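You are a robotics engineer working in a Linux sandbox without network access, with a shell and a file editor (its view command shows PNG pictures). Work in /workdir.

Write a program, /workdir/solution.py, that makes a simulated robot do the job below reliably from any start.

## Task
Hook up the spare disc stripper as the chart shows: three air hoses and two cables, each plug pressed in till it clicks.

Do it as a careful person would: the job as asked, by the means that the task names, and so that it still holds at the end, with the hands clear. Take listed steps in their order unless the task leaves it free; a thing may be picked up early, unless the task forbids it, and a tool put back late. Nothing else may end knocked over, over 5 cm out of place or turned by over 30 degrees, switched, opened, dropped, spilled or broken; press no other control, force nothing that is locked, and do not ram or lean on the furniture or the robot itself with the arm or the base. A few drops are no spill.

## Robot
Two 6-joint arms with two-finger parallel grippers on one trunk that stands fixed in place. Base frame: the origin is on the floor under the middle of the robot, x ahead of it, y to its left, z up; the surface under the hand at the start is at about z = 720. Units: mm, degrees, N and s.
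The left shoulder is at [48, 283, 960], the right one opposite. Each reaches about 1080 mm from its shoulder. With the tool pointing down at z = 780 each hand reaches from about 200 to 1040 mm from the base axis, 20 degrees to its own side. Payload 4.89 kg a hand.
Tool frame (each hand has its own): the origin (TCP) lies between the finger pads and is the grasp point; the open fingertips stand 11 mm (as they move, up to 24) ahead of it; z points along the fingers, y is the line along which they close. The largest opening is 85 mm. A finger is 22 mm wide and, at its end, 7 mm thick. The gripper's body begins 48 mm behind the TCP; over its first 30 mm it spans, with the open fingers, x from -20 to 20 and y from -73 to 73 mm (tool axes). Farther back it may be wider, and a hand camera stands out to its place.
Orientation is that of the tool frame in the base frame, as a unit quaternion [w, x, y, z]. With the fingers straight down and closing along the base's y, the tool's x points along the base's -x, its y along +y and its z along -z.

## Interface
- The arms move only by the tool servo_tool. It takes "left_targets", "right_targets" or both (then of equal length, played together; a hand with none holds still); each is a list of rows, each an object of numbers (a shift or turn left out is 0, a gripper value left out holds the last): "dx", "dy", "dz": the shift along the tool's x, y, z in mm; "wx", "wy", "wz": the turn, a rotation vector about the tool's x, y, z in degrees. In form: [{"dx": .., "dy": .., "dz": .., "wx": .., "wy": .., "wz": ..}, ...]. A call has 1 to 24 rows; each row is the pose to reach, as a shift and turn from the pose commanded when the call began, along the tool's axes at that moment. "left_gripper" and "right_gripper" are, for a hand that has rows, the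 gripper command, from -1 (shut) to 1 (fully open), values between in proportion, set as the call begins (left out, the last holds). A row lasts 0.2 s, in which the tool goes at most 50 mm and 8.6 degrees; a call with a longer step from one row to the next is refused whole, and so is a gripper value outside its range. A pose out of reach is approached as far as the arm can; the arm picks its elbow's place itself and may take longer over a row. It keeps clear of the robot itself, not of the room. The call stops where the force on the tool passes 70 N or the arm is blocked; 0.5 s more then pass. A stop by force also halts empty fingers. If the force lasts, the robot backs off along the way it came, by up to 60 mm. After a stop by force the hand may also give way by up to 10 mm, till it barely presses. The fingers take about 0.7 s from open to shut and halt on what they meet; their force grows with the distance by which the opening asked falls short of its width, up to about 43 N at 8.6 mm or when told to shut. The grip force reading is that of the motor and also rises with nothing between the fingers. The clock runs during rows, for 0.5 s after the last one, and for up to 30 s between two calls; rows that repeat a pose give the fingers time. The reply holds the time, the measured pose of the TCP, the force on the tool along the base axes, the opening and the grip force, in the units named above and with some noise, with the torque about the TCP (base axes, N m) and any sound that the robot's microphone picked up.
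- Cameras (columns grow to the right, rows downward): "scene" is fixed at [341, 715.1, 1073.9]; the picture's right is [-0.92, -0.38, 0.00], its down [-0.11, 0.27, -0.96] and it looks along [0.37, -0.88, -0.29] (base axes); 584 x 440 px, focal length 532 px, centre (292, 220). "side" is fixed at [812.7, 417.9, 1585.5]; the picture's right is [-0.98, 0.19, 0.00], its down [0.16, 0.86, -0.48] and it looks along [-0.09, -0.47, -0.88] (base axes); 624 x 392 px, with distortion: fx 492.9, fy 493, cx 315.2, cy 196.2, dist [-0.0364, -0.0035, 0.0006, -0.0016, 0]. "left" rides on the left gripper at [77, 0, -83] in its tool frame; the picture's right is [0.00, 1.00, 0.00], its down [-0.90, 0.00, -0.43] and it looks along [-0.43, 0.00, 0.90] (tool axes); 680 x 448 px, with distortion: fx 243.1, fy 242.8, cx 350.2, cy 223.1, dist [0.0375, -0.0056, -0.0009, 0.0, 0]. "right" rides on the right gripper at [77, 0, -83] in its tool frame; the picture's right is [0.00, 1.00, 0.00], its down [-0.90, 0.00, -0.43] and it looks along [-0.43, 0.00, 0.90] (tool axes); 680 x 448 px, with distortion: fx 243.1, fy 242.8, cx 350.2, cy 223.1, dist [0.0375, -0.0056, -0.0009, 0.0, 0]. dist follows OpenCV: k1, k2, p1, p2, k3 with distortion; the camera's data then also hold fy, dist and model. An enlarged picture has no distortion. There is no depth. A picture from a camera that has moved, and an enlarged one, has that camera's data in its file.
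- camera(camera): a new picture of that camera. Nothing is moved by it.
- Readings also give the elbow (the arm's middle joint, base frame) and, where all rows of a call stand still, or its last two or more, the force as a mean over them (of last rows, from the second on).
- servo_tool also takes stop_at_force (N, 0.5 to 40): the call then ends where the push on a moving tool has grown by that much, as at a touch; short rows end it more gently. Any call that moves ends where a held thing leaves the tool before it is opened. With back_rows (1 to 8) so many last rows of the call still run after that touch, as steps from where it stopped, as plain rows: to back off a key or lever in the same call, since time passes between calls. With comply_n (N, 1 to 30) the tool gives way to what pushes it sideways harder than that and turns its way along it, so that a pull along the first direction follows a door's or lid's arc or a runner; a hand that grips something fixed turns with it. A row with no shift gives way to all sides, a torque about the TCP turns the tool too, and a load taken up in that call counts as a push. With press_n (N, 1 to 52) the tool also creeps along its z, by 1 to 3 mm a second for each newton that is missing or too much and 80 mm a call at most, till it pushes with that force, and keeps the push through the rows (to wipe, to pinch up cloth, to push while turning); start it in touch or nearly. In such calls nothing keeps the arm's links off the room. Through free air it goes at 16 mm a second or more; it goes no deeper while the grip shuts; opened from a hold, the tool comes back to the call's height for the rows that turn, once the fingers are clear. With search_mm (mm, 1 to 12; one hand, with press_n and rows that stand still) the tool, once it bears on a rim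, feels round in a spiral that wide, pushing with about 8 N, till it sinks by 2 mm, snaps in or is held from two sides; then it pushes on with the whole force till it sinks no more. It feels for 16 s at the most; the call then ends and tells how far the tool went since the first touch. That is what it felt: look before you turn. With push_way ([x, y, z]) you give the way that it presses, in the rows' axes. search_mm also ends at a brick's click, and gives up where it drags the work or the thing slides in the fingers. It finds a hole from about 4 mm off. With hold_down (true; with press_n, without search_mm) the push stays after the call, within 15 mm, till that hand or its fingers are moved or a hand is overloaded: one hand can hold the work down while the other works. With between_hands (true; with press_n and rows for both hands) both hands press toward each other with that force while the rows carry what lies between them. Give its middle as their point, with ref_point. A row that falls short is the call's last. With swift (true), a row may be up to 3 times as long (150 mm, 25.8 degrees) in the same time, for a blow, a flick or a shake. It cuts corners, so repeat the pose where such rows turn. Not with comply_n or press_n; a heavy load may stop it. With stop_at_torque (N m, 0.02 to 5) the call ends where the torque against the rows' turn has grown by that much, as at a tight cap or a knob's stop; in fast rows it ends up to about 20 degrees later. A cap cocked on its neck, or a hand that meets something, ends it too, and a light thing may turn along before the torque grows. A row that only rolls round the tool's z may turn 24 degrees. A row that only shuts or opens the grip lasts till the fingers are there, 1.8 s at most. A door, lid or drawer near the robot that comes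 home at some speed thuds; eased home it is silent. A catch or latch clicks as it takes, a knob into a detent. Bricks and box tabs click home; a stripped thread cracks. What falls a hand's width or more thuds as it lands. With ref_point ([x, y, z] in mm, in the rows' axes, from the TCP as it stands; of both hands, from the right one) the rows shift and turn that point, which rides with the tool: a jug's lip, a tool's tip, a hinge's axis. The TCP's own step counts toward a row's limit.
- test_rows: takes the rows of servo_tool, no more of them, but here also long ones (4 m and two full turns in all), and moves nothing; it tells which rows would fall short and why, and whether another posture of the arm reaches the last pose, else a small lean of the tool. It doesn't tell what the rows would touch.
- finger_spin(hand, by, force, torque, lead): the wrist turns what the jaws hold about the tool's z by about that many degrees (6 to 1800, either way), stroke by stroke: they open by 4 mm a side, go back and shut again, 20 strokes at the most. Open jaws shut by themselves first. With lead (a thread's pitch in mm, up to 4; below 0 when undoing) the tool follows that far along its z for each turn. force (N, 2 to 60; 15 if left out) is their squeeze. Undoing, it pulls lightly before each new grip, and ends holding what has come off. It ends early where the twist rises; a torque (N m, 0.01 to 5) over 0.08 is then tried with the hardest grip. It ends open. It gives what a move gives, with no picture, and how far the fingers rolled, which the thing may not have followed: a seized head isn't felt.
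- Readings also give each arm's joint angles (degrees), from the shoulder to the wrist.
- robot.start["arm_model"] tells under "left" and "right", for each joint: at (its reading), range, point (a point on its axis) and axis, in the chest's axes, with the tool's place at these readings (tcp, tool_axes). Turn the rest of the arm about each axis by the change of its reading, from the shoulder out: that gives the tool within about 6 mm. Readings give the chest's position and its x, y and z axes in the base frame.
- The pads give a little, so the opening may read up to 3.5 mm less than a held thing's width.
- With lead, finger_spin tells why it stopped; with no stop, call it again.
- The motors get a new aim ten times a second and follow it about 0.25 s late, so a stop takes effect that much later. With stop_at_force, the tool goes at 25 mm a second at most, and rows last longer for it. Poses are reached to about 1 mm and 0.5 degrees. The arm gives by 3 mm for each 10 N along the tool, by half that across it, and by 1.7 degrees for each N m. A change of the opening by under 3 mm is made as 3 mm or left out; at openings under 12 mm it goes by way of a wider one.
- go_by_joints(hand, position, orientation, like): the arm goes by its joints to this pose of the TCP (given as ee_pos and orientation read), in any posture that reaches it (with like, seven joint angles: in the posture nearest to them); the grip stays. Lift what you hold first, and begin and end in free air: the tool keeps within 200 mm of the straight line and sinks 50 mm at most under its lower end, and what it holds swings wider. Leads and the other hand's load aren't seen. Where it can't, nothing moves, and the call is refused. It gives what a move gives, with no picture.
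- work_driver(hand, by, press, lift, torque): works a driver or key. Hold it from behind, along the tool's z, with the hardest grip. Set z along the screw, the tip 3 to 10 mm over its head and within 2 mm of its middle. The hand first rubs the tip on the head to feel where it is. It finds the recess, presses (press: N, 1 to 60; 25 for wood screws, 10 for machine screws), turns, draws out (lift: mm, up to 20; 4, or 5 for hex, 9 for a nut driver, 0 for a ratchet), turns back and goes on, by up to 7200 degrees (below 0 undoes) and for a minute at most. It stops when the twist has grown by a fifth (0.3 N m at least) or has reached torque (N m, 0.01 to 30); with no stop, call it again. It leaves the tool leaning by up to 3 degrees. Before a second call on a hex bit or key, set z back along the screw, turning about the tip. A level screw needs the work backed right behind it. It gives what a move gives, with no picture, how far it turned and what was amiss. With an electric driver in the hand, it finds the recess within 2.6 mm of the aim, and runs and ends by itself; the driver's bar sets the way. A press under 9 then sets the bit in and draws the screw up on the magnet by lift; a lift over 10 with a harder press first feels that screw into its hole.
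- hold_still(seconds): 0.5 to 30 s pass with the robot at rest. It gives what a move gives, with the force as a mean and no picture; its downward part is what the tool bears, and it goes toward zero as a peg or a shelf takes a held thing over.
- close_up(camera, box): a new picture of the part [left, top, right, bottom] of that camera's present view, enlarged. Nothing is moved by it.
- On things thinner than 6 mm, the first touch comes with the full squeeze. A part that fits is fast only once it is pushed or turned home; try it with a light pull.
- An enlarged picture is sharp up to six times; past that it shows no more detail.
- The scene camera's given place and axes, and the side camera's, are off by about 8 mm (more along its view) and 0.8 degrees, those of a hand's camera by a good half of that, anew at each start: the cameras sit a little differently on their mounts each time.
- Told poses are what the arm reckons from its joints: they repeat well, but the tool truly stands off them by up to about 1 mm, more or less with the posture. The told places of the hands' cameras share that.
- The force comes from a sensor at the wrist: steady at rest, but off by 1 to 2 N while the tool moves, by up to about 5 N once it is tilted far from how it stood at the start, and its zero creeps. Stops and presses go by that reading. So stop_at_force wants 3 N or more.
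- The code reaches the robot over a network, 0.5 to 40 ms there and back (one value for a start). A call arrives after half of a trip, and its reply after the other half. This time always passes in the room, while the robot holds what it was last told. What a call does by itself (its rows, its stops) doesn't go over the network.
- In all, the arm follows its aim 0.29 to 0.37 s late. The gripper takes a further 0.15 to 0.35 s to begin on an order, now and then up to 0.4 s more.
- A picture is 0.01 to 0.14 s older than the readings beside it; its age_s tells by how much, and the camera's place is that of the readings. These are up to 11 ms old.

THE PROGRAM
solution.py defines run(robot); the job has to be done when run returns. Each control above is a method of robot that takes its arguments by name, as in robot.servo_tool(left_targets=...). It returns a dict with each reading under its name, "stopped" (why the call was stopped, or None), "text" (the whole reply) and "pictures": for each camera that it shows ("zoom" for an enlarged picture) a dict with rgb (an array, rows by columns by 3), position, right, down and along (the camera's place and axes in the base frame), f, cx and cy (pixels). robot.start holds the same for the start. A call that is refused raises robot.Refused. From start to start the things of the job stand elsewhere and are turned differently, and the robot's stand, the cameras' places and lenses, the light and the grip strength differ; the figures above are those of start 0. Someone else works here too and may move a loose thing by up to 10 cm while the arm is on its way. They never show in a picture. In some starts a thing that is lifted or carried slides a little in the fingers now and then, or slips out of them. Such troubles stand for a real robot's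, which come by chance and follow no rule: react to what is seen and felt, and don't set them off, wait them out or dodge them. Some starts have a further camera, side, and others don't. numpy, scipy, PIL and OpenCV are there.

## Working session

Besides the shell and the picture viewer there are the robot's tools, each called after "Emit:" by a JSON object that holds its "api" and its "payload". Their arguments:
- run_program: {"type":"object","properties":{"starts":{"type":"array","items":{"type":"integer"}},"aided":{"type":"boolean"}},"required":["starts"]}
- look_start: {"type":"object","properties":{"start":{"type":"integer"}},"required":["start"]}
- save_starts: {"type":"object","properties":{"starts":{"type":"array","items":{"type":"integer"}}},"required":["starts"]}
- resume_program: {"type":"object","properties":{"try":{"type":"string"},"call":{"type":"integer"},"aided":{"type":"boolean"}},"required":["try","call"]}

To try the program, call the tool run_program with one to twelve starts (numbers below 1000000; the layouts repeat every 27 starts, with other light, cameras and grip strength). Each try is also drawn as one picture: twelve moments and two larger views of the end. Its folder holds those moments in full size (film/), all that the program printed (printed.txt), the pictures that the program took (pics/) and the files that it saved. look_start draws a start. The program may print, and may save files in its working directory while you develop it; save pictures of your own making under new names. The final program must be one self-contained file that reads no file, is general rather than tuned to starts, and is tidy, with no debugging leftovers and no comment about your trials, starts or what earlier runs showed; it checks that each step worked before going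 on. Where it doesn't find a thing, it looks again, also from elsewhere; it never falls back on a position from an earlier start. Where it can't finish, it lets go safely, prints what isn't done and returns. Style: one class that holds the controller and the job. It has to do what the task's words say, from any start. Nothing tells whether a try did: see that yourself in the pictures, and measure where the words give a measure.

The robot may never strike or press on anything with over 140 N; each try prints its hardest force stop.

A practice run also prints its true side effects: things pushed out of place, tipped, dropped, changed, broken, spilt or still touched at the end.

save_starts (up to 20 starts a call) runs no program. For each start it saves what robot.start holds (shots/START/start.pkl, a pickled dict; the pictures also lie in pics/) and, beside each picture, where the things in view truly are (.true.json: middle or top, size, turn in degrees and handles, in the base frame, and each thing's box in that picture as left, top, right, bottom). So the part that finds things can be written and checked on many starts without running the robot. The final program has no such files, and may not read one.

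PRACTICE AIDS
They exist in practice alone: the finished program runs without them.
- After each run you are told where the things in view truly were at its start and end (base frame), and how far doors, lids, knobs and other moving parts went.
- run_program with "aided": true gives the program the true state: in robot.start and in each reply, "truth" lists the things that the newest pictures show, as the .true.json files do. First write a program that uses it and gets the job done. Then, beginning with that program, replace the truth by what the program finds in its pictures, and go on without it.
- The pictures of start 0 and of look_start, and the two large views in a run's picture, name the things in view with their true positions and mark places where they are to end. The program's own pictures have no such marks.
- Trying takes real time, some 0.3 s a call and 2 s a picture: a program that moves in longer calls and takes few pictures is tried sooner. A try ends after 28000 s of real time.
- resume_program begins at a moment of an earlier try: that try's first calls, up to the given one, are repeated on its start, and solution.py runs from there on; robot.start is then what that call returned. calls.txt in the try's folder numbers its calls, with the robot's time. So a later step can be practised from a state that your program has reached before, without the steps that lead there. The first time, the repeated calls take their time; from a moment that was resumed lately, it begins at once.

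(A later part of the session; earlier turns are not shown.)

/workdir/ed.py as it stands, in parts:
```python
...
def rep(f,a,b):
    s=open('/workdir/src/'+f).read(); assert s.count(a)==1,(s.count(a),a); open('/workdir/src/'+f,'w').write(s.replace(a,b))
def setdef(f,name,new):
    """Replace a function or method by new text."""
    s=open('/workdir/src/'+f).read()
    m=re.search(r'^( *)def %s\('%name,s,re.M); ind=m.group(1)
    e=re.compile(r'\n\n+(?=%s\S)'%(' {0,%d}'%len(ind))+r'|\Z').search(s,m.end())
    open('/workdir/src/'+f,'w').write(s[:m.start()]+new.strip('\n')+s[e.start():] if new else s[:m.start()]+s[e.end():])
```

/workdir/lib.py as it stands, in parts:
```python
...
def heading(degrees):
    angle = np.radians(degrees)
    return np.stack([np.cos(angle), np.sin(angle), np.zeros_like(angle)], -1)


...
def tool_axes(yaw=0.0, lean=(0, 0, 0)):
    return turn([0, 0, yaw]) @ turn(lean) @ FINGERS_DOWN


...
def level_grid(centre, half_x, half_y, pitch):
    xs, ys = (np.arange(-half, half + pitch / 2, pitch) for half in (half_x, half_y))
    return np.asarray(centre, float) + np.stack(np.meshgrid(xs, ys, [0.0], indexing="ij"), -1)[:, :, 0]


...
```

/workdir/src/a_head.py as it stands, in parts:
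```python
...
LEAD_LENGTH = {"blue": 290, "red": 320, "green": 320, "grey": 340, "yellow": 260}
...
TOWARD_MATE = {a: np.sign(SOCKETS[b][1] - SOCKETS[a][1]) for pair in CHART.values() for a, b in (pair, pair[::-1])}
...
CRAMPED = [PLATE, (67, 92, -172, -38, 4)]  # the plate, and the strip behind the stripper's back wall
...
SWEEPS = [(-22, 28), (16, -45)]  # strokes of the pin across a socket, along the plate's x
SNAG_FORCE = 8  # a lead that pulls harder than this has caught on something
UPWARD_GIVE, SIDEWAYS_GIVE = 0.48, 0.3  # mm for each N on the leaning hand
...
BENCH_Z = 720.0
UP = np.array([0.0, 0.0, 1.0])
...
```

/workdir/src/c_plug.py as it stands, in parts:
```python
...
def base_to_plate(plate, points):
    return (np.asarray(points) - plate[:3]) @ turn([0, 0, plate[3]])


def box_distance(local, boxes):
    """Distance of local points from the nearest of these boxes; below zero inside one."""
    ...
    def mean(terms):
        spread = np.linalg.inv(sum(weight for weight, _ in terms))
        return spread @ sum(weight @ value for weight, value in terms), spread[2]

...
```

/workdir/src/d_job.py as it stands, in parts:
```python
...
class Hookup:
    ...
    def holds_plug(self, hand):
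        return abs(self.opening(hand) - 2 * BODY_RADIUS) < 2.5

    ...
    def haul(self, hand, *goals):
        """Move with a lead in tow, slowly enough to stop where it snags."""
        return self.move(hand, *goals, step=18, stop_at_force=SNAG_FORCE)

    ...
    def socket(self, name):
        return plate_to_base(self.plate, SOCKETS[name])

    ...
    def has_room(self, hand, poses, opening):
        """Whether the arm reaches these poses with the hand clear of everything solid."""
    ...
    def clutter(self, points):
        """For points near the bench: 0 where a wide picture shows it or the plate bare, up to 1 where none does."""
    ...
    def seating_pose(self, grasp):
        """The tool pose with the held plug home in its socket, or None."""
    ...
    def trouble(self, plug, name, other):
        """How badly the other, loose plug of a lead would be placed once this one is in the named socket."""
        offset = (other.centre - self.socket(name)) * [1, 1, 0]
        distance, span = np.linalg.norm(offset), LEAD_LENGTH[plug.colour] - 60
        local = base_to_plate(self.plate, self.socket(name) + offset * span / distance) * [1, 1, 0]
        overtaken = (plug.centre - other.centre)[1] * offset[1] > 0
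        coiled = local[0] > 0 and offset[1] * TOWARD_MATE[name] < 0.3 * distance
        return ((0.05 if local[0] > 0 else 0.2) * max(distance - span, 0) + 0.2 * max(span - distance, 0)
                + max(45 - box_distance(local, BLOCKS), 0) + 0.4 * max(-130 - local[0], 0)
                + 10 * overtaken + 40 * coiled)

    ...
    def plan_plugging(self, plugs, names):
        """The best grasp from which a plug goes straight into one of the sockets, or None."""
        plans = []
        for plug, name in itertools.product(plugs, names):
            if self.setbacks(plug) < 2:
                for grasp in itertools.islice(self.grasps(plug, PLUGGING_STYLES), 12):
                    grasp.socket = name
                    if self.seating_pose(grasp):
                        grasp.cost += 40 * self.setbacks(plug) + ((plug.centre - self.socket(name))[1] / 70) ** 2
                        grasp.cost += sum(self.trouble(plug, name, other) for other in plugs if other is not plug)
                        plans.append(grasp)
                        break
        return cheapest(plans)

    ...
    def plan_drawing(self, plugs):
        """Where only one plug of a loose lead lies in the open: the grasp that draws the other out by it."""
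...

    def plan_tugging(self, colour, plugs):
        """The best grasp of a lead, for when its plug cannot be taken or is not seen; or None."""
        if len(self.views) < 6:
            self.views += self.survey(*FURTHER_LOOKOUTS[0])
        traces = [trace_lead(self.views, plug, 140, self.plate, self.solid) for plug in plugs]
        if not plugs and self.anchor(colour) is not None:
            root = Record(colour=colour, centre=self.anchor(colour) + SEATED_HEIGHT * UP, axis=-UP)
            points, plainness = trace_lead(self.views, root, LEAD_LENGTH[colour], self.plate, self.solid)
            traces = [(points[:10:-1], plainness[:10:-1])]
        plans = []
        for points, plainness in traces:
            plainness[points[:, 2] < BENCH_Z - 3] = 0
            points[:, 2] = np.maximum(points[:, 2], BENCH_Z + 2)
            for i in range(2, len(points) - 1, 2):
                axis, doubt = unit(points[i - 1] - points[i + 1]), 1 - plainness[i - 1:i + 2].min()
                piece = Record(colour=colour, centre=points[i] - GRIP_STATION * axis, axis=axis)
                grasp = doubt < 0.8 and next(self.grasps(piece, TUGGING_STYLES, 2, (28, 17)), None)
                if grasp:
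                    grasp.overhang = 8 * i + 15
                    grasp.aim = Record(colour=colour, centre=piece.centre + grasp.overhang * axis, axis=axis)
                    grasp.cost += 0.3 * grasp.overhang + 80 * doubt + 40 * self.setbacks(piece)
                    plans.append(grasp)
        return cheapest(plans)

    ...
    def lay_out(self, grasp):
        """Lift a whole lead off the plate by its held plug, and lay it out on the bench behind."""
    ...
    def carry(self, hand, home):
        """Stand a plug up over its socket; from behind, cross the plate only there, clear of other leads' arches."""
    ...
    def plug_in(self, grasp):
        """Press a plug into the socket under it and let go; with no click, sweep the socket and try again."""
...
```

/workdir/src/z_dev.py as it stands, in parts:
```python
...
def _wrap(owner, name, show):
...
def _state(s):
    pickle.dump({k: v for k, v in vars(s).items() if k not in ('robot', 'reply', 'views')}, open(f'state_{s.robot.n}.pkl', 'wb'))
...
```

```bash
cd /workdir && sed -n 420,720p src/d_job.py
```

```text
                axis, doubt = unit(points[i - 1] - points[i + 1]), 1 - plainness[i - 1:i + 2].min()
                piece = Record(colour=colour, centre=points[i] - GRIP_STATION * axis, axis=axis)
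                grasp = doubt < 0.8 and next(self.grasps(piece, TUGGING_STYLES, 2, (28, 17)), None)
                if grasp:
                    grasp.overhang = 8 * i + 15
                    grasp.aim = Record(colour=colour, centre=piece.centre + grasp.overhang * axis, axis=axis)
                    grasp.cost += 0.3 * grasp.overhang + 80 * doubt + 40 * self.setbacks(piece)
                    plans.append(grasp)
        return cheapest(plans)

    # ------------------------------------------------------------ handling plugs

    def approach(self, grasp):
        """Clear the other arm away and bring the hand, opened just enough, close over its grasp."""
        self.park(HANDS[grasp.hand == "left"])
        above = shifted(grasp.pose, 45 * grasp.to_wrist)
        return self.move(grasp.hand, overhead(above), above, **{grasp.hand + "_gripper": grasp.opening / 42.5 - 1})

    def pick(self, grasp):
        """Take a plug, following it by eye until the fingers stand round it; false if it is not in them."""
        hand, roll = grasp.hand, posture(grasp.hand, *grasp.pose).roll
        plug = self.approach(grasp) and self.look_again(hand, grasp.plug)
        if not plug:
            return False
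        for _ in range(3):
            grasp.pose = tool_pose(grasp.held, plug.centre, plug.axis, grasp.to_wrist)
            way_in = [shifted(grasp.pose, gap * grasp.to_wrist) for gap in (18, 2.5)]
            if abs(posture(hand, *grasp.pose).roll - roll) > 90 or not self.has_room(hand, way_in, grasp.opening):
                return False
            if (self.pose(hand)[0] - grasp.pose[0]) @ grasp.to_wrist > 25:
                self.move(hand, way_in[0], step=15)
            self.move(hand, grasp.pose, step=4, stop_at_force=6)
            before, plug = plug, self.look_again(hand, plug)
            if not plug or abs((plug.centre - before.centre) @ before.axis) < 2.5:
                break
        if (self.pose(hand)[0] - grasp.pose[0]) @ grasp.to_wrist > BODY_RADIUS:
            self.tried.append(grasp.plug.centre)
            return False
        self.grip(hand, 0)
        return self.opening(hand) > 10 and self.move(hand, shifted(self.pose(hand), 45 * grasp.to_wrist), step=12)

    def slackened(self, grasp, pose):
        """A pose drawn in toward the lead's seated plug, so far that the lead does not pull on it."""
        anchor = self.anchor(grasp.plug.colour)
        if anchor is None:
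            return pose
        offset = pose[0] + pose[1] @ grasp.held.centre - (anchor + 40 * UP)
        reach = np.sqrt(max((LEAD_LENGTH[grasp.plug.colour] - grasp.overhang) ** 2 - offset[2] ** 2, 0))
        return shifted(pose, min(reach - np.hypot(*offset[:2]), 0) * unit(offset * [1, 1, 0]))

    def lay_down(self, grasp):
        """Lay a held plug, or one that hangs on its held lead, on a clear spot or back where it was; let go."""
        hand, start = grasp.hand, self.pose(grasp.hand)
        if self.holds_something(hand):
            rest = self.resting_pose(grasp, start)[0] or grasp.pose
            touchdown = shifted(rest, 0.4 * grasp.overhang * rest[1] @ grasp.held.axis)
            line = base_to_plate(self.plate, np.linspace(start[0], rest[0], 30)) * [1, 1, 0]
            height = BENCH_Z + min((130 if box_distance(line, BLOCKS).min() < 25 else 65) + 0.9 * grasp.overhang, 175)
            raised = [self.slackened(grasp, (np.r_[(0.85 * a[0] + 0.15 * b[0])[:2], max(height, a[0][2])], a[1]))
                      for a, b in ((start, rest), (touchdown, start))]
            if not self.haul(hand, *raised, shifted(rest, 12 * UP)) and self.holds_something(hand):
                rest = grasp.pose
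                self.haul(hand, shifted(start, max(self.pose(hand)[0][2] - start[0][2] - 15, 0) * UP), start)
            if self.holds_something(hand):
                self.move(hand, rest, step=4, stop_at_force=5)
        self.let_go(hand, UP)

    def lay_out(self, grasp):
        """Lift a whole lead off the plate by its held plug, and lay it out on the bench behind."""
        hand, colour, side = grasp.hand, grasp.plug.colour, SIDE[grasp.hand]
        near_end, far_end = plate_to_base(self.plate, [[160, y * side - 50, BODY_RADIUS] for y in (240, -70)])
        top, axes = shifted(self.pose(hand), (LEAD_LENGTH[colour] + 30) * UP)
        self.haul(hand, (top, axes), within_reach(hand, (np.r_[far_end[:2], top[2]], axes)))
        grasp.aim = Record(colour=colour, centre=near_end, axis=unit(near_end - far_end))
        self.lay_down(grasp)

    def tug(self, grasp):
        """Take a lead near its loose plug and lay that end somewhere better."""
        hand = grasp.hand
        self.tried.append(grasp.plug.centre)
        if not self.approach(grasp):
            return self.let_go(hand, UP)
        self.move(hand, shifted(grasp.pose, -6 * grasp.to_wrist), step=4, stop_at_force=9)
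        self.grip(hand, 0)
        self.haul(hand, shifted(self.pose(hand), 30 * UP))
        self.lay_down(grasp)

    def handle(self, grasp):
        """Pick a plug up and plug it in, or else lay it down; one that came with another lead is put back."""
        hand = grasp.hand
        self.tried.append(grasp.plug.centre)
        if not self.pick(grasp):
            return self.let_go(hand, grasp.to_wrist)
        held = self.look_in_hand(grasp)
        if self.opening(hand) > 2 * BODY_RADIUS + 0.4 or (held and not held.alone):
            self.tried.append(grasp.plug.centre)
            self.move(hand, grasp.pose, step=5, stop_at_force=5)
            return self.let_go(hand, grasp.to_wrist)
        home = grasp.socket and held and len(pad_contact(held)) > 20 and self.seating_pose(grasp)
        if home and self.carry(hand, home):
            return self.plug_in(grasp)
        return self.lay_down(grasp)

    def carry(self, hand, home):
        """Stand a plug up over its socket; from behind, cross the plate only there, clear of other leads' arches."""
        start, back, ready = self.pose(hand), heading(self.plate[3]), shifted(home, HOVER * UP)
        before = shifted(ready, 10 * UP - 40 * back)
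        behind = np.clip((start[0] - before[0]) @ back, 0, 180)
        high = shifted(before, max(BENCH_Z + (150 if behind else 115) - before[0][2], 0) * UP)
        turning = route(hand, [start, high])
        abreast = (high[0] + behind * back, turning[len(turning) // 2][1]) if behind else high
        raised = shifted(start, (abreast[0] - start[0]) * [0.3, 0.3, 1])
        return self.move(hand, raised, abreast, high, before, ready, step=22)

    # ------------------------------------------------------------ at the socket

    def plug_in(self, grasp):
        """Press a plug into the socket under it and let go; with no click, sweep the socket and try again."""
        hand = grasp.hand
        for stroke in [None] + SWEEPS:
            home = self.line_up(grasp)
            if not home:
                break
            if stroke:
                self.sweep(grasp, home, stroke)
            clicked = self.insert(hand, home)
            fully_down = self.holds_plug(hand) and (self.pose(hand)[0] - home[0])[2] < 1
            if clicked or (fully_down and stroke == SWEEPS[-1]):
                self.seated.add(grasp.socket)
                return self.let_go(hand, -home[1][:, 2])
            self.move(hand, shifted(self.pose(hand), 18 * UP), shifted(home, HOVER * UP), step=4)
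        if self.holds_plug(hand):
            self.lay_down(grasp)
        else:
            self.let_go(hand, -self.pose(hand)[1][:, 2])
            self.inspect([grasp.socket])

    def line_up(self, grasp):
        """Stand a held plug upright over its socket; returns the tool pose that seats it, or None."""
        for _ in range(4):
            self.look_in_hand(grasp)
            home = self.holds_plug(grasp.hand) and self.seating_pose(grasp)
            if not home:
                break
            if angle_between(self.pose(grasp.hand)[1] @ grasp.held.axis, -UP) < 10:
                return home
            self.move(grasp.hand, shifted(home, HOVER * UP), step=6)
        return None

    def sweep(self, grasp, home, stroke):
        """Draw the pin low across its socket, which pushes off a lead that lies there."""
        back, socket = heading(self.plate[3]), self.socket(grasp.socket)
        free = [x for x in np.linspace(*stroke, 26) if self.clearance(socket + (x + 9) * back + 2 * UP) > 0]
        start, end = (shifted(home, x * back + (PIN_LENGTH + 1.5) * UP) for x in (free[0], free[-1]))
        self.move(grasp.hand, shifted(start, 17 * UP), step=10)
        self.move(grasp.hand, start, end, step=4, stop_at_force=7)
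        self.move(grasp.hand, shifted(self.pose(grasp.hand), 20 * UP), shifted(home, HOVER * UP), step=10)

    def has_entered(self, hand, home):
        return self.pose(hand)[0][2] < home[0][2] + PIN_LENGTH - 2.3

    def push(self, hand, depth, unloaded):
        """Go down by a depth, and give way to the side as far as the force asks."""
        sideways = np.clip(SIDEWAYS_GIVE * (self.force(hand) - unloaded), -1.5, 1.5) * [1, 1, 0]
        goal = shifted(self.pose(hand), sideways - depth * UP)
        self.move(hand, goal, goal, step=3)

    def feel_for_hole(self, hand, home):
        """Let the pin find its hole, then take back most of the hand's stray, which has only tilted the plug."""
        down = (-UP @ self.pose(hand)[1]).tolist()
        self.servo(**{hand + "_targets": STAND_STILL}, press_n=9, search_mm=4, push_way=down)
        stray = (self.pose(hand)[0] - home[0]) * [1, 1, 0]
        goal = shifted(self.pose(hand), np.clip(stray, -1.2, 1.2) - stray)
        self.move(hand, goal, goal, step=3)

    def insert(self, hand, home):
        """Set the pin into its socket, press harder step by step and ease off; true if it clicked."""
        over = shifted(home, (PIN_LENGTH + 4) * UP)
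        self.move(hand, over, over, step=8)
        unloaded = self.force(hand)
        self.push(hand, 10, unloaded)
        if not self.has_entered(hand, home):
            self.feel_for_hole(hand, home)
        for force in (8, 17, 23, 28):
            short = self.pose(hand)[0][2] - home[0][2]
            if self.heard("snap") or not self.has_entered(hand, home) or short < -3:
                break
            missing = force - (self.force(hand) - unloaded)[2]
            self.push(hand, max(short - 3, 0) * (force < 10) + max(UPWARD_GIVE * missing, 1), unloaded)
        clicked = self.heard("snap")
        self.push(hand, -UPWARD_GIVE * (self.force(hand) - unloaded)[2], unloaded)
        return clicked or self.heard("snap")

    def unplug(self, name, gap=0):
        """Draw a plug that stands this far out of its socket; returns the grasp that holds it, or None."""
        self.seated.discard(name)
        plug = Record(colour=COLOUR_OF[name], centre=self.socket(name) + (SEATED_HEIGHT + gap) * UP, axis=-UP)
        for hand in sorted(HANDS, key=lambda hand: -SIDE[hand] * plug.centre[1]):
            grasp = Record(plug=plug, hand=hand, held=hold(45, 8), opening=27, socket=name, overhang=0, aim=plug)
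            if home := self.seating_pose(grasp):
                grasp.pose, grasp.to_wrist = shifted(home, gap * UP), -home[1][:, 2]
                if self.approach(grasp) and self.move(hand, grasp.pose, step=5, stop_at_force=10):
                    self.grip(hand, 0)
                    if 13 < self.opening(hand) < 17.5:
                        self.move(hand, shifted(home, HOVER * UP), step=4)
                        return grasp
                self.let_go(hand, grasp.to_wrist)
        self.seated.add(name)
        return None

    def reseat(self, gaps):
        """Draw the plugs that stand out of their sockets by these gaps, and plug them in anew."""
        for name, gap in gaps.items():
            if grasp := self.unplug(name, gap):
                self.plug_in(grasp)

    # ------------------------------------------------------------ the job

    def connect(self, colour):
        """Plug in both ends of a lead; where the second cannot be had, draw the first again and start afresh."""
        self.plug_loose_ends(colour)
        done = self.seated.intersection(CHART[colour])
        if len(done) == 1 and (grasp := self.unplug(*done)):
            self.lay_out(grasp)
            self.plug_loose_ends(colour)

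    def plug_loose_ends(self, colour):
        """Look for a lead's loose plugs and handle the best placed one, till none is left or none can be had."""
        tugs = 0
        for attempt in range(12):
            if self.popped:
                self.reseat(self.inspect(sorted(self.seated)))
            names = [name for name in CHART[colour] if name not in self.seated]
            if not names:
                return
            plugs = self.find_plugs(colour, len(names))
            grasp = self.plan_plugging(plugs, names)
            if attempt < 2 and len(names) == 2:
                grasp = self.plan_drawing(plugs) or grasp
            if not grasp or (attempt < 4 and self.would_coil(grasp)):
                grasp = self.plan_shifting(plugs) or grasp
            # Once it is plugged in, the grey cable runs over the steel and among the hoses: no place for a tug.
            may_tug = len(names) == 2 or (tugs < 2 and colour != "grey")
            if grasp:
                self.handle(grasp)
            elif may_tug and (grasp := self.plan_tugging(colour, plugs)):
                self.tug(grasp)
                tugs += len(names) == 1
            else:
                return

    def inspect(self, names):
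        """See from the front which of these sockets hold a plug; returns the gaps of those that are not home."""
        self.popped &= not self.seated.issubset(names)
        readings = {}
        for place in INSPECTION_LOOKOUTS:
            doubtful = [name for name in names if not readings.get(name) or np.median(readings[name]) > HOME_GAP]
            if not doubtful:
                break
            if self.move_both(self.lookouts(-90), self.lookouts(*place)):
                for name in doubtful:
                    view = self.close_up(HANDS[SOCKETS[name][1] < -50], self.socket(name) + 20 * UP, 32)
                    gap = view and measure_standing(view, COLOUR_OF[name], self.socket(name))
                    readings.setdefault(name, []).extend([] if gap is None else [gap])
            self.move_both(self.lookouts(-90))
        gaps = {name: np.median(seen) for name, seen in readings.items() if seen}
        self.seated = self.seated.difference(readings).union(gaps)
        return {name: gap for name, gap in gaps.items() if gap > HOME_GAP}

    def run(self):
        """Connect the leads in the chart's order, look all plugs over and make good what is amiss."""
        if not self.calibrate():
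            print("Not done: the stripper's sockets were not found, so nothing is plugged in.")
            return
        for lookout in [BACK_LOOKOUT] + FURTHER_LOOKOUTS[:2]:
            if self.chart is None:
                self.chart = find_chart(self.survey(*lookout), self.plate)
        gaps = {}
        for _ in range(5):
            self.reseat(gaps)
            for colour in CHART:
                self.connect(colour)
            gaps = self.inspect(sorted(self.seated))
            missing = [name for name in SOCKETS if name in gaps or name not in self.seated]
            if not missing:
                break
            self.tried.clear()
        for hand in HANDS:
            self.park(hand)
        print("Not done: no plug is seen home in " + ", ".join(missing) if missing else "All ten plugs are home.")


def run(robot):
    Hookup(robot).run()
```

```bash
cd /workdir && cat src/b_geom.py && cat src/z_dev.py && cat build.sh && cat resume.cfg
```

```text
# ---------------------------------------------------------------- geometry

def unit(v):
    v = np.asarray(v, float)
    return v / np.maximum(np.linalg.norm(v, axis=-1, keepdims=True), 1e-9)


def turn(vector):
    return Rotation.from_rotvec(vector, degrees=True).as_matrix()


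def turn_vector(matrix):
    return Rotation.from_matrix(matrix).as_rotvec(degrees=True)


def heading(degrees):
    angle = np.radians(degrees)
    return np.stack([np.cos(angle), np.sin(angle), np.zeros_like(angle)], -1)


def angle_between(a, b):
    return float(np.degrees(np.arccos(np.clip(unit(a) @ unit(b), -1, 1))))


def near(point, places, distance):
    return any(np.linalg.norm(point - place) < distance for place in places)


def shifted(pose, shift):
    return pose[0] + shift, pose[1]


def posture(hand, position, axes):
    """The six joint angles for a tool pose, the corners of the arm and whether it reaches that far."""
    mirror = np.array([1.0, SIDE[hand], 1.0])
    tool_x, tool_z = axes[:, 0] * mirror, axes[:, 2] * mirror
    wrist = position * mirror - 242 * tool_z - ARM_BASE
    radial = np.sqrt(max(wrist[0] ** 2 + wrist[1] ** 2 - 134 ** 2, 1.0))
    azimuth = np.arctan2(wrist[1], wrist[0]) + np.arctan2(134, radial)
    ahead = np.array([np.cos(azimuth), np.sin(azimuth), 0])
    across = np.array([-ahead[1], ahead[0], 0])
    rise = np.arctan2(tool_z @ ahead, -tool_z[2])
    link = np.cos(rise) * ahead + np.sin(rise) * UP
    out, up = radial - 100 * np.cos(rise), wrist[2] - 100 * np.sin(rise)
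    bend = (out ** 2 + up ** 2 - 425 ** 2 - 392 ** 2) / (2 * 425 * 392)
    elbow = np.arccos(np.clip(bend, -1, 1))
    shoulder = np.arctan2(out, up) - np.arctan2(392 * np.sin(elbow), 425 + 392 * bend)
    roll = np.arctan2(np.linalg.det([link, tool_x, tool_z]), -link @ tool_x)
    joints = np.degrees([-azimuth, shoulder, elbow, shoulder + elbow + rise,
                         np.arccos(-tool_z @ across), roll])
    reaches = np.all(joints > (-90, -60, 14, -60, 20, -170)) and np.all(joints < (90, 108, 155, 265, 160, 170))
    knee = 425 * (np.sin(shoulder) * ahead + np.cos(shoulder) * UP)
    corner = wrist - 100 * link
    corners = [knee, corner + 127 * across, corner + 165 * across, corner, corner - 25 * link,
               wrist, wrist - 25 * tool_z, wrist + 110 * tool_z]
    return Record(joints=joints, roll=joints[5], reaches=reaches, corners=(corners + ARM_BASE) * mirror)


def yaw_and_lean(hand, position, axes):
    """A tool pose as a yaw that follows the wrist joint and a lean in the yawed frame."""
    tool_z = axes[:, 2]
    lean = unit(np.cross(-UP, tool_z)) * angle_between(-UP, tool_z)
    flat = turn(-lean) @ axes @ FINGERS_DOWN
    yaw = np.degrees(np.arctan2(flat[1, 0], flat[0, 0]))
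    arm = posture(hand, position, axes)
    middle = SIDE[hand] * (arm.roll - arm.joints[0])
    return (yaw - middle + 180) % 360 - 180 + middle, flat.T @ lean


def tool_axes(yaw=0.0, lean=(0, 0, 0)):
    return turn([0, 0, yaw]) @ turn(lean) @ FINGERS_DOWN


def toward_shoulder(hand, position):
    return unit((ARM_BASE * [1, SIDE[hand], 1] - position) * [1, 1, 0])


def within_reach(hand, pose):
    """A pose that is only passed through, drawn in as far as the arm needs."""
    options = (shifted(pose, gap * toward_shoulder(hand, pose[0])) for gap in range(0, 250, 15))
    return next((option for option in options if posture(hand, *option).reaches), pose)


def smooth_path(hand, start, goal, step):
    """Poses along a line that eases in and out, keeps the wrist in range and bows inward to stay within reach."""
    (yaw0, lean0), (yaw1, lean1) = yaw_and_lean(hand, *start), yaw_and_lean(hand, *goal)
    inward = toward_shoulder(hand, (start[0] + goal[0]) / 2)
    count = int(max(1, np.linalg.norm(goal[0] - start[0]) / step, abs(yaw1 - yaw0) / 12))
    for bow in range(0, 200, 20):
        while True:
            poses = [(start[0] + s * (goal[0] - start[0]) + bow * np.sin(np.pi * s) * inward,
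                      tool_axes(yaw0 + s * (yaw1 - yaw0), lean0 + s * (lean1 - lean0)))
                     for s in np.cumsum([0.5] + [1.0] * (count - 1) + [0.5]) / count]
            if all(np.linalg.norm(b[0] - a[0]) <= step and np.linalg.norm(turn_vector(a[1].T @ b[1])) < 8
                   for a, b in zip([start] + poses, poses)):
                break
            count += 1
        reached = [posture(hand, *pose).reaches for pose in poses]
        if all(reached[1:]) or not reached[-1]:
            break
    return poses


def route(hand, corners, step=45.0):
    corners = [corners[0], *(within_reach(hand, corner) for corner in corners[1:-1]), corners[-1]]
    return [pose for leg in zip(corners, corners[1:]) for pose in smooth_path(hand, *leg, step)]


def overhead(pose):
    """The pose high over a low one; far out it is lower and drawn in, to stay within reach."""
    position, axes = pose
    far = np.clip((position[0] - 800) / 80, 0, 1)
    return np.array([position[0] - 25 * far, position[1], max(position[2], BENCH_Z + 215 - 65 * far)]), axes


# ---------------------------------------------------------------- cameras

def make_view(picture, mount):
    """A picture with its camera, corrected by the mount's error (shift and turn in camera axes)."""
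    axes = Rotation.from_matrix(np.array([picture[k] for k in ("right", "down", "along")]).T).as_matrix()
    return Record(rgb=picture["rgb"], origin=np.array(picture["position"]) + axes @ mount[:3],
                  axes=axes @ turn(mount[3:]), focal=np.array([picture["f"], picture.get("fy", picture["f"])]),
                  centre=np.array([picture["cx"], picture["cy"]]) - 0.5, lens=picture.get("dist"))


def project(view, points):
    """Pixels (column, row) of points; those behind the camera land far outside the picture."""
    local = (np.asarray(points) - view.origin) @ view.axes
    depth = np.maximum(local[..., 2], 1e-2)
    x, y = local[..., 0] / depth, local[..., 1] / depth
    if view.lens is not None:
        k1, k2, p1, p2, k3 = view.lens
        x, y = np.clip(x, -3, 3), np.clip(y, -3, 3)
        r = np.minimum(x * x + y * y, 4)
        gain = 1 + r * (k1 + r * (k2 + r * k3))
        x, y = (x * gain + 2 * p1 * x * y + p2 * (r + 2 * x * x),
                y * gain + p1 * (r + 2 * y * y) + 2 * p2 * x * y)
    return np.stack([x, y], -1) * view.focal + view.centre


def sample(image, pixels):
    """The image's values at pixels of any array shape; zero outside it."""
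    flat = np.clip(pixels, -9, 9999).astype(np.float32).reshape(-1, 2)
    padded = np.zeros((-(-len(flat) // 256) * 256, 2), np.float32)
    padded[:len(flat)] = flat
    values = cv2.remap(image, padded.reshape(-1, 256, 2), None, cv2.INTER_LINEAR)
    return values.reshape((-1,) + image.shape[2:])[:len(flat)].reshape(pixels.shape[:-1] + image.shape[2:])


def level_grid(centre, half_x, half_y, pitch):
    xs, ys = (np.arange(-half, half + pitch / 2, pitch) for half in (half_x, half_y))
    return np.asarray(centre, float) + np.stack(np.meshgrid(xs, ys, [0.0], indexing="ij"), -1)[:, :, 0]


# ---------------------------------------------------------------- finding the plate

def roundness(view, grid):
    """For each point of a level grid, how much of the picture round it a socket's rings explain."""
    pitch = abs(grid[0, 1, 1] - grid[0, 0, 1])
    grey = sample(view.rgb[..., 1].astype(np.float32), project(view, grid)).astype(float)
    reach = np.arange(-int(12.5 / pitch), int(12.5 / pitch) + 1) * pitch
    radius = np.hypot(*np.meshgrid(reach, reach))
    discs = [np.zeros_like(radius)] + [np.clip((edge - radius) / pitch + 0.5, 0, 1)
                                       for edge in (2.6, 3.6, 4.6, 5.8, 7.7, 10.0, 11.5)]
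    whole = discs[-1] / discs[-1].sum()
    mean = cv2.filter2D(grey, -1, whole)
    variance = np.maximum(cv2.filter2D(grey ** 2, -1, whole) - mean ** 2, 0)
    explained = 0
    for inner, outer in zip(discs, discs[1:]):
        ring = outer - inner
        explained += ring.sum() / discs[-1].sum() * (cv2.filter2D(grey, -1, ring / ring.sum()) - mean) ** 2
    return explained / (variance + 4)


def find_plate(view):
    """The plate's pose (x, y, z, yaw) from the pattern of sockets in one picture, or None."""
    below = view.origin + view.axes[:, 2] * (view.origin[2] - BENCH_Z)
    grid = level_grid([below[0], below[1], BENCH_Z + 34], 300, 640, 1.0)
    response = roundness(view, grid)
    peaks = (response == ndimage.maximum_filter(response, 15)) & (response > 0.35)
    order = np.argsort(-response[peaks])[:30]
    spots, weights = (grid[peaks] @ [1, 1j, 0])[order], response[peaks][order]
    model = np.array([x + 1j * y for x, y, top in SOCKETS.values() if top < 40])
    best, pose = 3.0, None
    for a, b in itertools.permutations(spots, 2):
        for m, n in itertools.combinations(model, 2):
            similarity = (b - a) / (n - m)
            if abs(n - m) < 100 or abs(abs(similarity) - 1) > 0.08 or similarity.real < 0:
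                continue
            misses = abs((a + similarity * (model - m))[:, None] - spots)
            score = (weights * np.exp(-(misses / 3.5) ** 2)).max(1).sum()
            if score > best:
                origin = a - similarity * m
                best, pose = score, np.array([origin.real, origin.imag, BENCH_Z, np.angle(similarity, deg=True)])
    return pose


def find_sockets(view, places, reach):
    """Pixels of those sockets that show within reach of their expected places, by name."""
    pitch, rim = 0.4, 32
    grids, responses = {}, {}
    for name, place in places.items():
        if sample(view.rgb, project(view, place)).any() and angle_between(view.origin - place, UP) < 58:
            grid = level_grid(place, reach + rim * pitch, reach + rim * pitch, pitch)
            grids[name], responses[name] = grid[rim:-rim, rim:-rim], roundness(view, grid)[rim:-rim, rim:-rim]
    found = {}
    for name, response in responses.items():
        row, column = np.unravel_index(response.argmax(), response.shape)
        if response.max() > 0.6 and 1 < min(row, column) and max(row, column) < len(response) - 2:
            window = np.s_[row - 2:row + 3, column - 2:column + 3]
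            weights = np.maximum(response[window] - 0.88 * response.max(), 0)
            found[name] = project(view, np.tensordot(weights, grids[name][window], 2) / weights.sum())
    return found


def plate_to_base(plate, local):
    return plate[:3] + np.asarray(local, float) @ turn([0, 0, plate[3]]).T


def adjust(plate, mounts, sightings):
    """The plate's pose and the cameras' mounts that best explain all sightings of sockets."""
    def pixel_errors(x):
        errors = []
        for hand, picture, found in sightings:
            view = make_view(picture, x[4:].reshape(2, 6)[HANDS.index(hand)])
            places = plate_to_base(x[:4], [SOCKETS[name] for name in found])
            errors.append((project(view, places) - list(found.values())).ravel())
        return np.concatenate(errors)

    def residuals(x):
        expected = np.r_[(x[2] - BENCH_Z) / 0.15, x[4:] / np.tile([5, 5, 8, 0.5, 0.5, 0.5], 2)]
        return np.r_[pixel_errors(x), 0.5 * expected]

    x = least_squares(residuals, np.r_[plate, mounts["left"], mounts["right"]], loss="soft_l1").x
    return x[:4], dict(zip(HANDS, x[4:].reshape(2, 6))), float(np.median(abs(pixel_errors(x))))




# ======================================================== development wrapper
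import pickle, time, traceback
np.set_printoptions(suppress=True, precision=1, linewidth=220)
_L = None; _J = None; _PICS = []; _T = {}
def log(*a):
    print(f"[{_J.reply['t']:.0f} c{_J.robot.n}]", *a, file=_L, flush=True)
def _pl(p):
    if not p: return str(p)
    return f"{p.centre} h{np.degrees(np.arctan2(p.axis[1], p.axis[0])):.0f} e{np.degrees(np.arcsin(p.axis[2])):.0f}" + ''.join(f" {k[0]}{getattr(p, k):.2f}" for k in ('support', 'likeness') if hasattr(p, k))
def _hd(h):
    return str(h) if not h else f"{h.centre} lean {np.degrees(np.arctan2(h.axis[0], h.axis[2])):.1f}{'' if getattr(h, 'alone', 1) else ' CAUGHT'}"
def _truth(col):
    return [(t['centre'], t['yaw'], t.get('tilt')) for t in _T.get('last', []) if t['name'].startswith(col) and t['name'].endswith('plug')]
class _Robot:
    def __init__(self, r): self.r = r; self.start = r.start; self.Refused = r.Refused; self.n = 0
    def __getattr__(self, k):
        def f(**a):
            out = getattr(self.r, k)(**a); self.n += 1
            print(self.n, k, {q: (len(v), np.round(list(v[-1].values()), 1).tolist()) if 'targets' in q else v for q, v in a.items()}, '\n', out['text'], file=_T['texts'], flush=True)
            if out.get('truth'): _T['last'] = out['truth']
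            if k == 'servo_tool' and (out['stopped'] or 'heard' in out['text'] or 'press_n' in a or 'out of reach' in out['text']):
                h = 'left' if 'left_targets' in a else 'right'
                log('    servo', h, {q: a[q] for q in ('stop_at_force', 'press_n') if q in a}, out[h + '_ee_pos'], out[h + '_wrist_force'], 'open', out[h + '_opening'], str(out['stopped'])[:90], [l for l in out['text'].split('\n') if 'heard' in l or 'search' in l or 'out of reach' in l])
            if k == 'servo_tool' and _FILM and max(np.linalg.norm(list(v[-1].values())) for q, v in a.items() if 'targets' in q) > 25 and _J.chart is not None:
                _snap()
            return out
        return f
_FILM = False
def _snap():
    S = _J.robot.start['pictures']; cam = 'side' if 'side' in S else 'scene'
    px = project(make_view(S[cam], np.zeros(6)), plate_to_base(_J.plate, [[x, y, z] for x in (-170, 230) for y in (-380, 330) for z in (0, 130)]))
    h, w = S[cam]['rgb'].shape[:2]; box = np.r_[np.maximum(px.min(0), 0), np.minimum(px.max(0), [w, h])].astype(int).tolist()
    n = _J.robot.n; im = _J.robot.close_up(camera=cam, box=box)['pictures']['zoom']['rgb']; cv2.imwrite(f'f{n:03d}.png', im[..., ::-1])
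def _wrap(owner, name, show):
    old = owner[name] if isinstance(owner, dict) else getattr(owner, name, None)
    if old is None: return
    def f(*a, **k):
        t = time.process_time(); out = old(*a, **k); s = show(out, *a)
        if s is not None: log(name, s, f"({time.process_time() - t:.1f}s)")
        return out
    if isinstance(owner, dict): owner[name] = f
    else: setattr(owner, name, f)
def _gr(g, *a):
    return str(g) if not g else f"{g.hand} {_pl(g.plug)} -> {g.socket} held {_hd(g.held)} wrist {g.to_wrist.round(2).tolist()} open {g.opening} cost {g.cost:.0f}"
def _view(v, s, hand, p):
    q = {k: x for k, x in p.items() if k != 'rgb'}
    cv2.imwrite(f'v{s.robot.n:03d}.png', p['rgb'][..., ::-1])
    q.update(hand=hand, tool=s.pose(hand), opening=s.opening(hand), n=s.robot.n, truth=_T.get('last'), seated=set(s.seated)); _PICS.append(q)
def _state(s):
    pickle.dump({k: v for k, v in vars(s).items() if k not in ('robot', 'reply', 'views')}, open(f'state_{s.robot.n}.pkl', 'wb'))
_wrap(Hookup, 'view', _view)
_wrap(Hookup, 'calibrate', lambda o, s: f"{o} {s.plate} {s.mounts}")
_wrap(globals(), 'find_chart', lambda o, *a: str(o))
_wrap(globals(), 'measure_plug', lambda o, v, g: '      ' + _pl(o))
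_wrap(Hookup, 'confirm', lambda o, s, g: f"  {_pl(g)} => {_pl(o)}")
_wrap(Hookup, 'find_plugs', lambda o, s, c, n: f"{c} {n} {[_pl(p) for p in o]} TRUE {_truth(c)}")
_wrap(Hookup, 'plan_drawing', lambda g, *a: g and _gr(g) + f' aim {g.aim.centre}')
_wrap(Hookup, 'plan_plugging', _gr); _wrap(Hookup, 'plan_shifting', _gr); _wrap(Hookup, 'plan_tugging', _gr)
_wrap(Hookup, 'pick', lambda o, s, g: f"{o} open {s.opening(g.hand)}")
_wrap(Hookup, 'look_in_hand', lambda o, s, g: f"{o and _hd(g.held)} open {s.opening(g.hand)} " + (f"base {s.pose(g.hand)[0] + s.pose(g.hand)[1] @ g.held.centre} tilt {angle_between(s.pose(g.hand)[1] @ g.held.axis, -UP):.1f}" if o else '') + f" TRUE {_truth(g.plug.colour)}")
_wrap(Hookup, 'insert', lambda o, s, h, home, *a: f"{o} off {s.pose(h)[0] - home[0]}")
_wrap(Hookup, 'sweep', lambda o, s, g, home, k: f"{k}")
_wrap(Hookup, 'reseat', lambda o, s, *a: (_state(s), f"{a}")[1])
_wrap(globals(), 'measure_standing', lambda o, v, c, k: f'{c} {k} {o and round(o, 1)}')
_wrap(Hookup, 'tug', lambda o, s, g: (_state(s), 'done')[1])
_wrap(Hookup, 'unplug', lambda o, s, *a: f"{a} {bool(o)}"); _wrap(Hookup, 'lay_out', lambda o, s, g: (_state(s), 'done')[1])
_wrap(Hookup, 'haul', lambda o, *a: None if o else 'FAILED')
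_wrap(Hookup, 'carry', lambda o, *a: None if o else 'FAILED')
_wrap(Hookup, 'lay_down', lambda o, s, g: 'done')
_wrap(Hookup, 'resting_pose', lambda o, *a: f"      {o[0] and o[0][0]} cost {o[1]:.0f}")
_wrap(Hookup, 'inspect', lambda o, s, *a: f"{o} {sorted(s.seated)}")
_wrap(Hookup, 'handle', lambda o, s, g: (_state(s), f"seated {len(s.seated)} real {time.time() - _T['t0']:.0f}")[1])
def run(robot):
    global _L, _J
    _L = open('log.txt', 'w'); _T['t0'] = time.time()
    _J = Hookup(_Robot(robot)); _T['texts'] = open('texts.txt', 'w')
    exec(open('/workdir/dev.cfg').read(), globals())
    if robot.start['t'] > 1:
        cfg = eval(open('/workdir/resume.cfg').read())
        if isinstance(cfg, list):
            _t = lambda c: float(open('/workdir/runs/' + c['state'].split('/')[0] + '/calls.txt').read().split('\n')[c['call'] - 1].split()[1])
            cfg = min(cfg, key=lambda c: abs(_t(c) - robot.start['t']))
        st = pickle.load(open('/workdir/runs/' + cfg['state'], 'rb')); vars(_J).update(st); _J.robot.n = cfg['call']
        _J.robot.start = pickle.load(open(f"/workdir/shots/{cfg['start']}/start.pkl", 'rb')) if 'start' in cfg else robot.start
        Hookup.calibrate = lambda s: True
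        if cfg.get('code'): Hookup.run = lambda s: exec(cfg['code'], globals(), dict(self=s))
    try:
        _J.run()
    except Exception:
        log(traceback.format_exc()); print('CRASH', traceback.format_exc()[-300:])
    pickle.dump(dict(pics=_PICS, **{k: v for k, v in vars(_J).items() if k not in ('robot', 'reply', 'views')}), open('data.pkl', 'wb'))
    log('END', sorted(set(SOCKETS) - _J.seated), 'real', round(time.time() - _T['t0']))
cd /workdir
cat src/a_head.py src/b_geom.py src/c_plug.py src/d_job.py > lib.py
if [ "$1" = final ]; then cp lib.py solution.py; else cat lib.py src/z_dev.py > solution.py; fi
python3 -c "import solution"
python3 chk.py
[{'state': '039_start344421/state_166.pkl', 'call': 185, 'start': 344421, 'code': '\ndef show(self,tag):\n    P.append(self.robot.camera(camera="left"))\nglobals()["P"]=[]\nfor k in range(36):\n    time.sleep(0.05); show(self,"wait")\nfor i,r in enumerate(P):\n    cv2.imwrite(f"q{i}.png",r["pictures"]["left"]["rgb"][...,::-1]); log(i,r["text"][:22].replace(chr(10)," "),[(t["centre"],t.get("yaw"),t.get("tilt")) for t in r["truth"] if t["name"].startswith("green")])\n'}]
```

```bash
cd /workdir && cp -r src src_039 && cat ed.py && cat hic.py && cat lg.sh && grep -h "servo" runs/0{2,3}*/log.txt 2>/dev/null | grep -o "open [0-9.]* .*" | sed 's/open [0-9.]* //; s/[0-9.]\+/N/g' | cut -c1-110 | sort | uniq -c | sort -rn | head -20
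```

```text
import re
def rep(f,a,b):
    s=open('/workdir/src/'+f).read(); assert s.count(a)==1,(s.count(a),a); open('/workdir/src/'+f,'w').write(s.replace(a,b))
def setdef(f,name,new):
    """Replace a function or method by new text."""
    s=open('/workdir/src/'+f).read()
    m=re.search(r'^( *)def %s\('%name,s,re.M); ind=m.group(1)
    e=re.compile(r'\n\n+(?=%s\S)'%(' {0,%d}'%len(ind))+r'|\Z').search(s,m.end())
    open('/workdir/src/'+f,'w').write(s[:m.start()]+new.strip('\n')+s[e.start():] if new else s[:m.start()]+s[e.end():])
import sys,re
# prints only the unusual lines of the logs
for run in sys.argv[1:]:
    print('==',run); last=''
    for l in open(f'runs/{run}/log.txt'):
        l=l.rstrip(); s=re.sub(r'\s+',' ',re.sub(r'\.0\b|\([0-9.]*s\)$|,','',l))
        w=l.split(); k=w[2] if len(w)>2 and l[:1]=='[' else ''
        odd=False
        if k=='find_plugs': odd=l.split('TRUE')[0].count("'[")<int(w[4]); fp=s
        if k=='plan_plugging':
            last=s; odd=w[3]=='None'
            if odd: print(fp[:170])
        if k in('plan_drawing','plan_shifting','plan_tugging','carry','END','sweep','Traceback','unplug','lay_out','haul'): odd=True
        if k=='pick' and w[3]!='True': odd=True; print(last[:150])
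        if k=='insert': odd=w[3]!='True'
        if k=='find_chart': odd=w[3]=='None'
        if k=='look_in_hand':
            m=re.search(r'tilt ([0-9.]+)',l); odd=not m or 'CAUGHT' in l or 8<float(m[1])<45
        if k=='servo': odd="['heard: snap']" not in l or 'press_n' in l or 'stopped' in l
        if k=='measure_standing': odd=w[-2]=='None' or abs(float(w[-2])+0.5)>1.4
        if k=='inspect': odd=w[3]!='{}' or l.count("'")!=20
        if l and l[0]!='[': odd=True
        if odd: print(s.replace('stopped in row','row').replace('; the commanded pose is now the','').replace(': the force on the tool changed by as much as was asked','F')[:170])
cut -c1-${2:-215} runs/$1/log.txt | grep -v "measure_plug\|^  \|confirm\|handle seated\|calibrate" | sed -e "s/(right hand)\|(left hand)//; s/: the force on the tool changed by as much as was asked; the c\?//; s/{'stop_at_force': \([0-9]*\)}/F\1/; s/ None \[\]//; s/([0-9.]*s)$//; s/\.0\b//g; s/, / /g; s/  */ /g"
    374 None ['heard: snap']
     23 stopped in row N (left hand): the force on the tool changed by as much as was asked; the c []
     16 stopped in row N (right hand): the force on the tool changed by as much as was asked; the  []
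     10 stopped in row N (right hand): the force on the tool changed by as much as was asked; the []
      6 stopped in row N (left hand): the force on the tool changed by as much as was asked; the  []
      5 stopped in row N (right hand): the held thing left the tool; the commanded pose is now the []
      5 stopped in row N (left hand): the held thing left the tool; the commanded pose is now the  []
      5 None ['heard: pop']
      4 stopped in row N (right hand): it sank and bears again, or is held from two sides; the com []
      2 stopped in row N (left hand): it sank and bears again, or is held from two sides; the comm []
      1 stopped in row N (right hand): the held thing left the tool; the commanded pose is now th ['heard: thud']
      1 stopped in row N (left hand): the held thing left the tool; the commanded pose is now the []
      1 None ['left hand out of reach, approached as far as the arm can: row N (row N: joint N at its end (N is at the
      1 None ['heard: thud, thud']
```

```bash
cd /workdir && grep -c "plan_drawing" runs/0{27,28,39}_*/log.txt | grep -v ":0" ; grep -h "find_chart" runs/039_*/log.txt | cut -c1-90; grep -h "calibrate" runs/039_*/log.txt | cut -c1-70
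```

```text
runs/027_start29/log.txt:1
runs/027_start36/log.txt:1
runs/028_start28/log.txt:1
runs/028_start35/log.txt:1
runs/028_start43/log.txt:1
runs/039_start260109/log.txt:2
runs/039_start344421/log.txt:1
runs/039_start351838/log.txt:1
runs/039_start423509/log.txt:1
runs/039_start428232/log.txt:2
runs/039_start449876/log.txt:1
runs/039_start519944/log.txt:2
runs/039_start845377/log.txt:2
[24 c18] find_chart [955.7 -84.2 720.6  -1.6] (3.6s)
[21 c18] find_chart [988.6 -35.6 720.1  -7.7] (2.9s)
[22 c18] find_chart [1016.    33.2  720.6    0. ] (3.8s)
[23 c18] find_chart [ 984.7 -188.1  720.3   -3. ] (4.1s)
[23 c18] find_chart [976.2 -64.9 720.2   1.4] (2.7s)
[22 c18] find_chart [1004.4   56.8  720.3   -3.1] (3.6s)
[23 c18] find_chart [1000.1   15.5  720.1    3. ] (2.5s)
[22 c18] find_chart [963.7  15.1 720.5  -1.7] (3.3s)
[22 c18] find_chart [1003.5  -76.7  720.2    4.5] (3.3s)
[22 c18] find_chart [979.7 -48.2 720.5  -3. ] (3.8s)
[23 c18] find_chart [983.7 -42.6 720.1   1.5] (3.2s)
[23 c18] find_chart [956.   37.3 720.1  -1.5] (3.6s)
[20 c15] calibrate True [697.8 -49.7 720.6  -0.1] {'left': array([-2.3
[18 c15] calibrate True [698.7  -0.8 720.1  -0.2] {'left': array([ 1. 
[19 c15] calibrate True [698.   98.9 720.6   0. ] {'left': array([-0.7
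[20 c15] calibrate True [698.8 -50.  720.3  -0. ] {'left': array([ 1.7
[19 c15] calibrate True [698.4  49.5 720.2  -0.1] {'left': array([-1.2
[19 c15] calibrate True [698.5  99.5 720.3  -0.1] {'left': array([ 0. 
[20 c15] calibrate True [698.1  49.6 720.1  -0. ] {'left': array([  3.
[19 c15] calibrate True [697.8  49.9 720.5  -0.2] {'left': array([ 3. 
[19 c15] calibrate True [697.5 -51.  720.2   0. ] {'left': array([ 0.3
[19 c15] calibrate True [697.6  49.6 720.5   0. ] {'left': array([ 0.8
[20 c15] calibrate True [697.7  -0.6 720.1   0. ] {'left': array([ 0.3
[19 c15] calibrate True [698.   -0.9 720.1   0. ] {'left': array([-3.6
```

```bash
cd /workdir && cat > e40.py <<'EOF'
from ed import *
setdef('d_job.py','plan_drawing','')
setdef('d_job.py','lay_out','''
    def swing_out(self, grasp):
        """Lift a whole lead clear by its held plug and let its other end down on a free spot behind the plate."""
        touchdown = self.touchdown_pose(grasp)
        if touchdown:
            height = BENCH_Z + LEAD_LENGTH[grasp.plug.colour] + 90
            aloft = [(np.r_[position[:2], height], touchdown[1]) for position, _ in (self.pose(grasp.hand), touchdown)]
            self.haul(grasp.hand, *aloft, touchdown)
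''')
rep('d_job.py','''    def plan_tugging(self''','''    def touchdown_pose(self, grasp):
        """The tool pose that sets a dangling plug down where it can stay while the held one is plugged in, or None."""
        length, back = LEAD_LENGTH[grasp.plug.colour], heading(self.plate[3])
        angles = np.arange(-65, 66, 5.0)
        spots = self.socket(grasp.socket) * [1, 1, 0] + BENCH_Z * UP + (length - 70) * heading(self.plate[3] + angles)
        costs = (self.clutter(spots[:, None] + level_grid(3 * UP, 40, 40, 8).reshape(-1, 3)).mean(1)
                 + abs(base_to_plate(self.plate, spots)[:, 0] - 175) / 400
                 + 0.15 * (angles * TOWARD_MATE[grasp.socket] < 0))
        for spot in spots[np.argsort(costs)]:
            pose = spot - 45 * back + (length - 110) * UP, tool_axes(self.plate[3], (0, -10, 0))
            if self.has_room(grasp.hand, [pose], 27):
                return pose
        return None

    def plan_tugging(self''')
rep('d_job.py','''                        grasp.cost += sum(self.trouble(plug, name, other) for other in plugs if other is not plug)
''','''                        trouble = sum(self.trouble(plug, name, other) for other in plugs if other is not plug)
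                        grasp.swing = len(names) == 2 and (len(plugs) == 1 or trouble > SWING_COST)
                        grasp.cost += min(trouble, SWING_COST)
''')
rep('d_job.py','''                + 10 * overtaken + 40 * coiled)''','''                + 10 * overtaken + 40 * coiled + 100 * cramped)''')
rep('d_job.py','''        return ((0.05 if''','''        cramped = box_distance(base_to_plate(self.plate, other.centre) * [1, 1, 0], CRAMPED) <= 0
        return ((0.05 if''')
rep('d_job.py','''        if home and self.carry(hand, home):
''','''        if home and grasp.swing:
            self.swing_out(grasp)
        if home and self.holds_plug(hand) and self.carry(hand, home):
''')
rep('d_job.py','''            if attempt < 2 and len(names) == 2:
                grasp = self.plan_drawing(plugs) or grasp
''','')
rep('d_job.py','''            self.lay_out(grasp)
''','''            self.swing_out(grasp)
            self.carry(grasp.hand, self.seating_pose(grasp))
            self.plug_in(grasp)
''')
rep('a_head.py','''SNAG_FORCE =''','''SWING_COST = 60
SNAG_FORCE =''')
rep('z_dev.py',"_wrap(Hookup, 'lay_out', lambda o, s, g: (_state(s), 'done')[1])","_wrap(Hookup, 'swing_out', lambda o, s, g: 'done'); _wrap(Hookup, 'touchdown_pose', lambda o, s, g: f'{g.socket} {o and o[0]}')")
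EOF
python3 e40.py && sed -i "s/'lay_out'/'touchdown_pose'/" hic.py && sh build.sh && printf '_FILM=True\nSWING_COST=-1\n' > dev.cfg && grep -n "def box_distance" -A8 src/c_plug.py
```

```text
1463 lines
160:def box_distance(local, boxes):
161-    """Distance of local points from the nearest of these boxes; below zero inside one."""
162-    nearest = np.full(local.shape[:-1], np.inf)
163-    for x0, x1, y0, y1, top in boxes:
164-        x, y = np.maximum(x0 - local[..., 0], local[..., 0] - x1), np.maximum(y0 - local[..., 1], local[..., 1] - y1)
165-        nearest = np.minimum(nearest, np.maximum(np.maximum(x, y), local[..., 2] - top))
166-    return nearest
167-
168-
```

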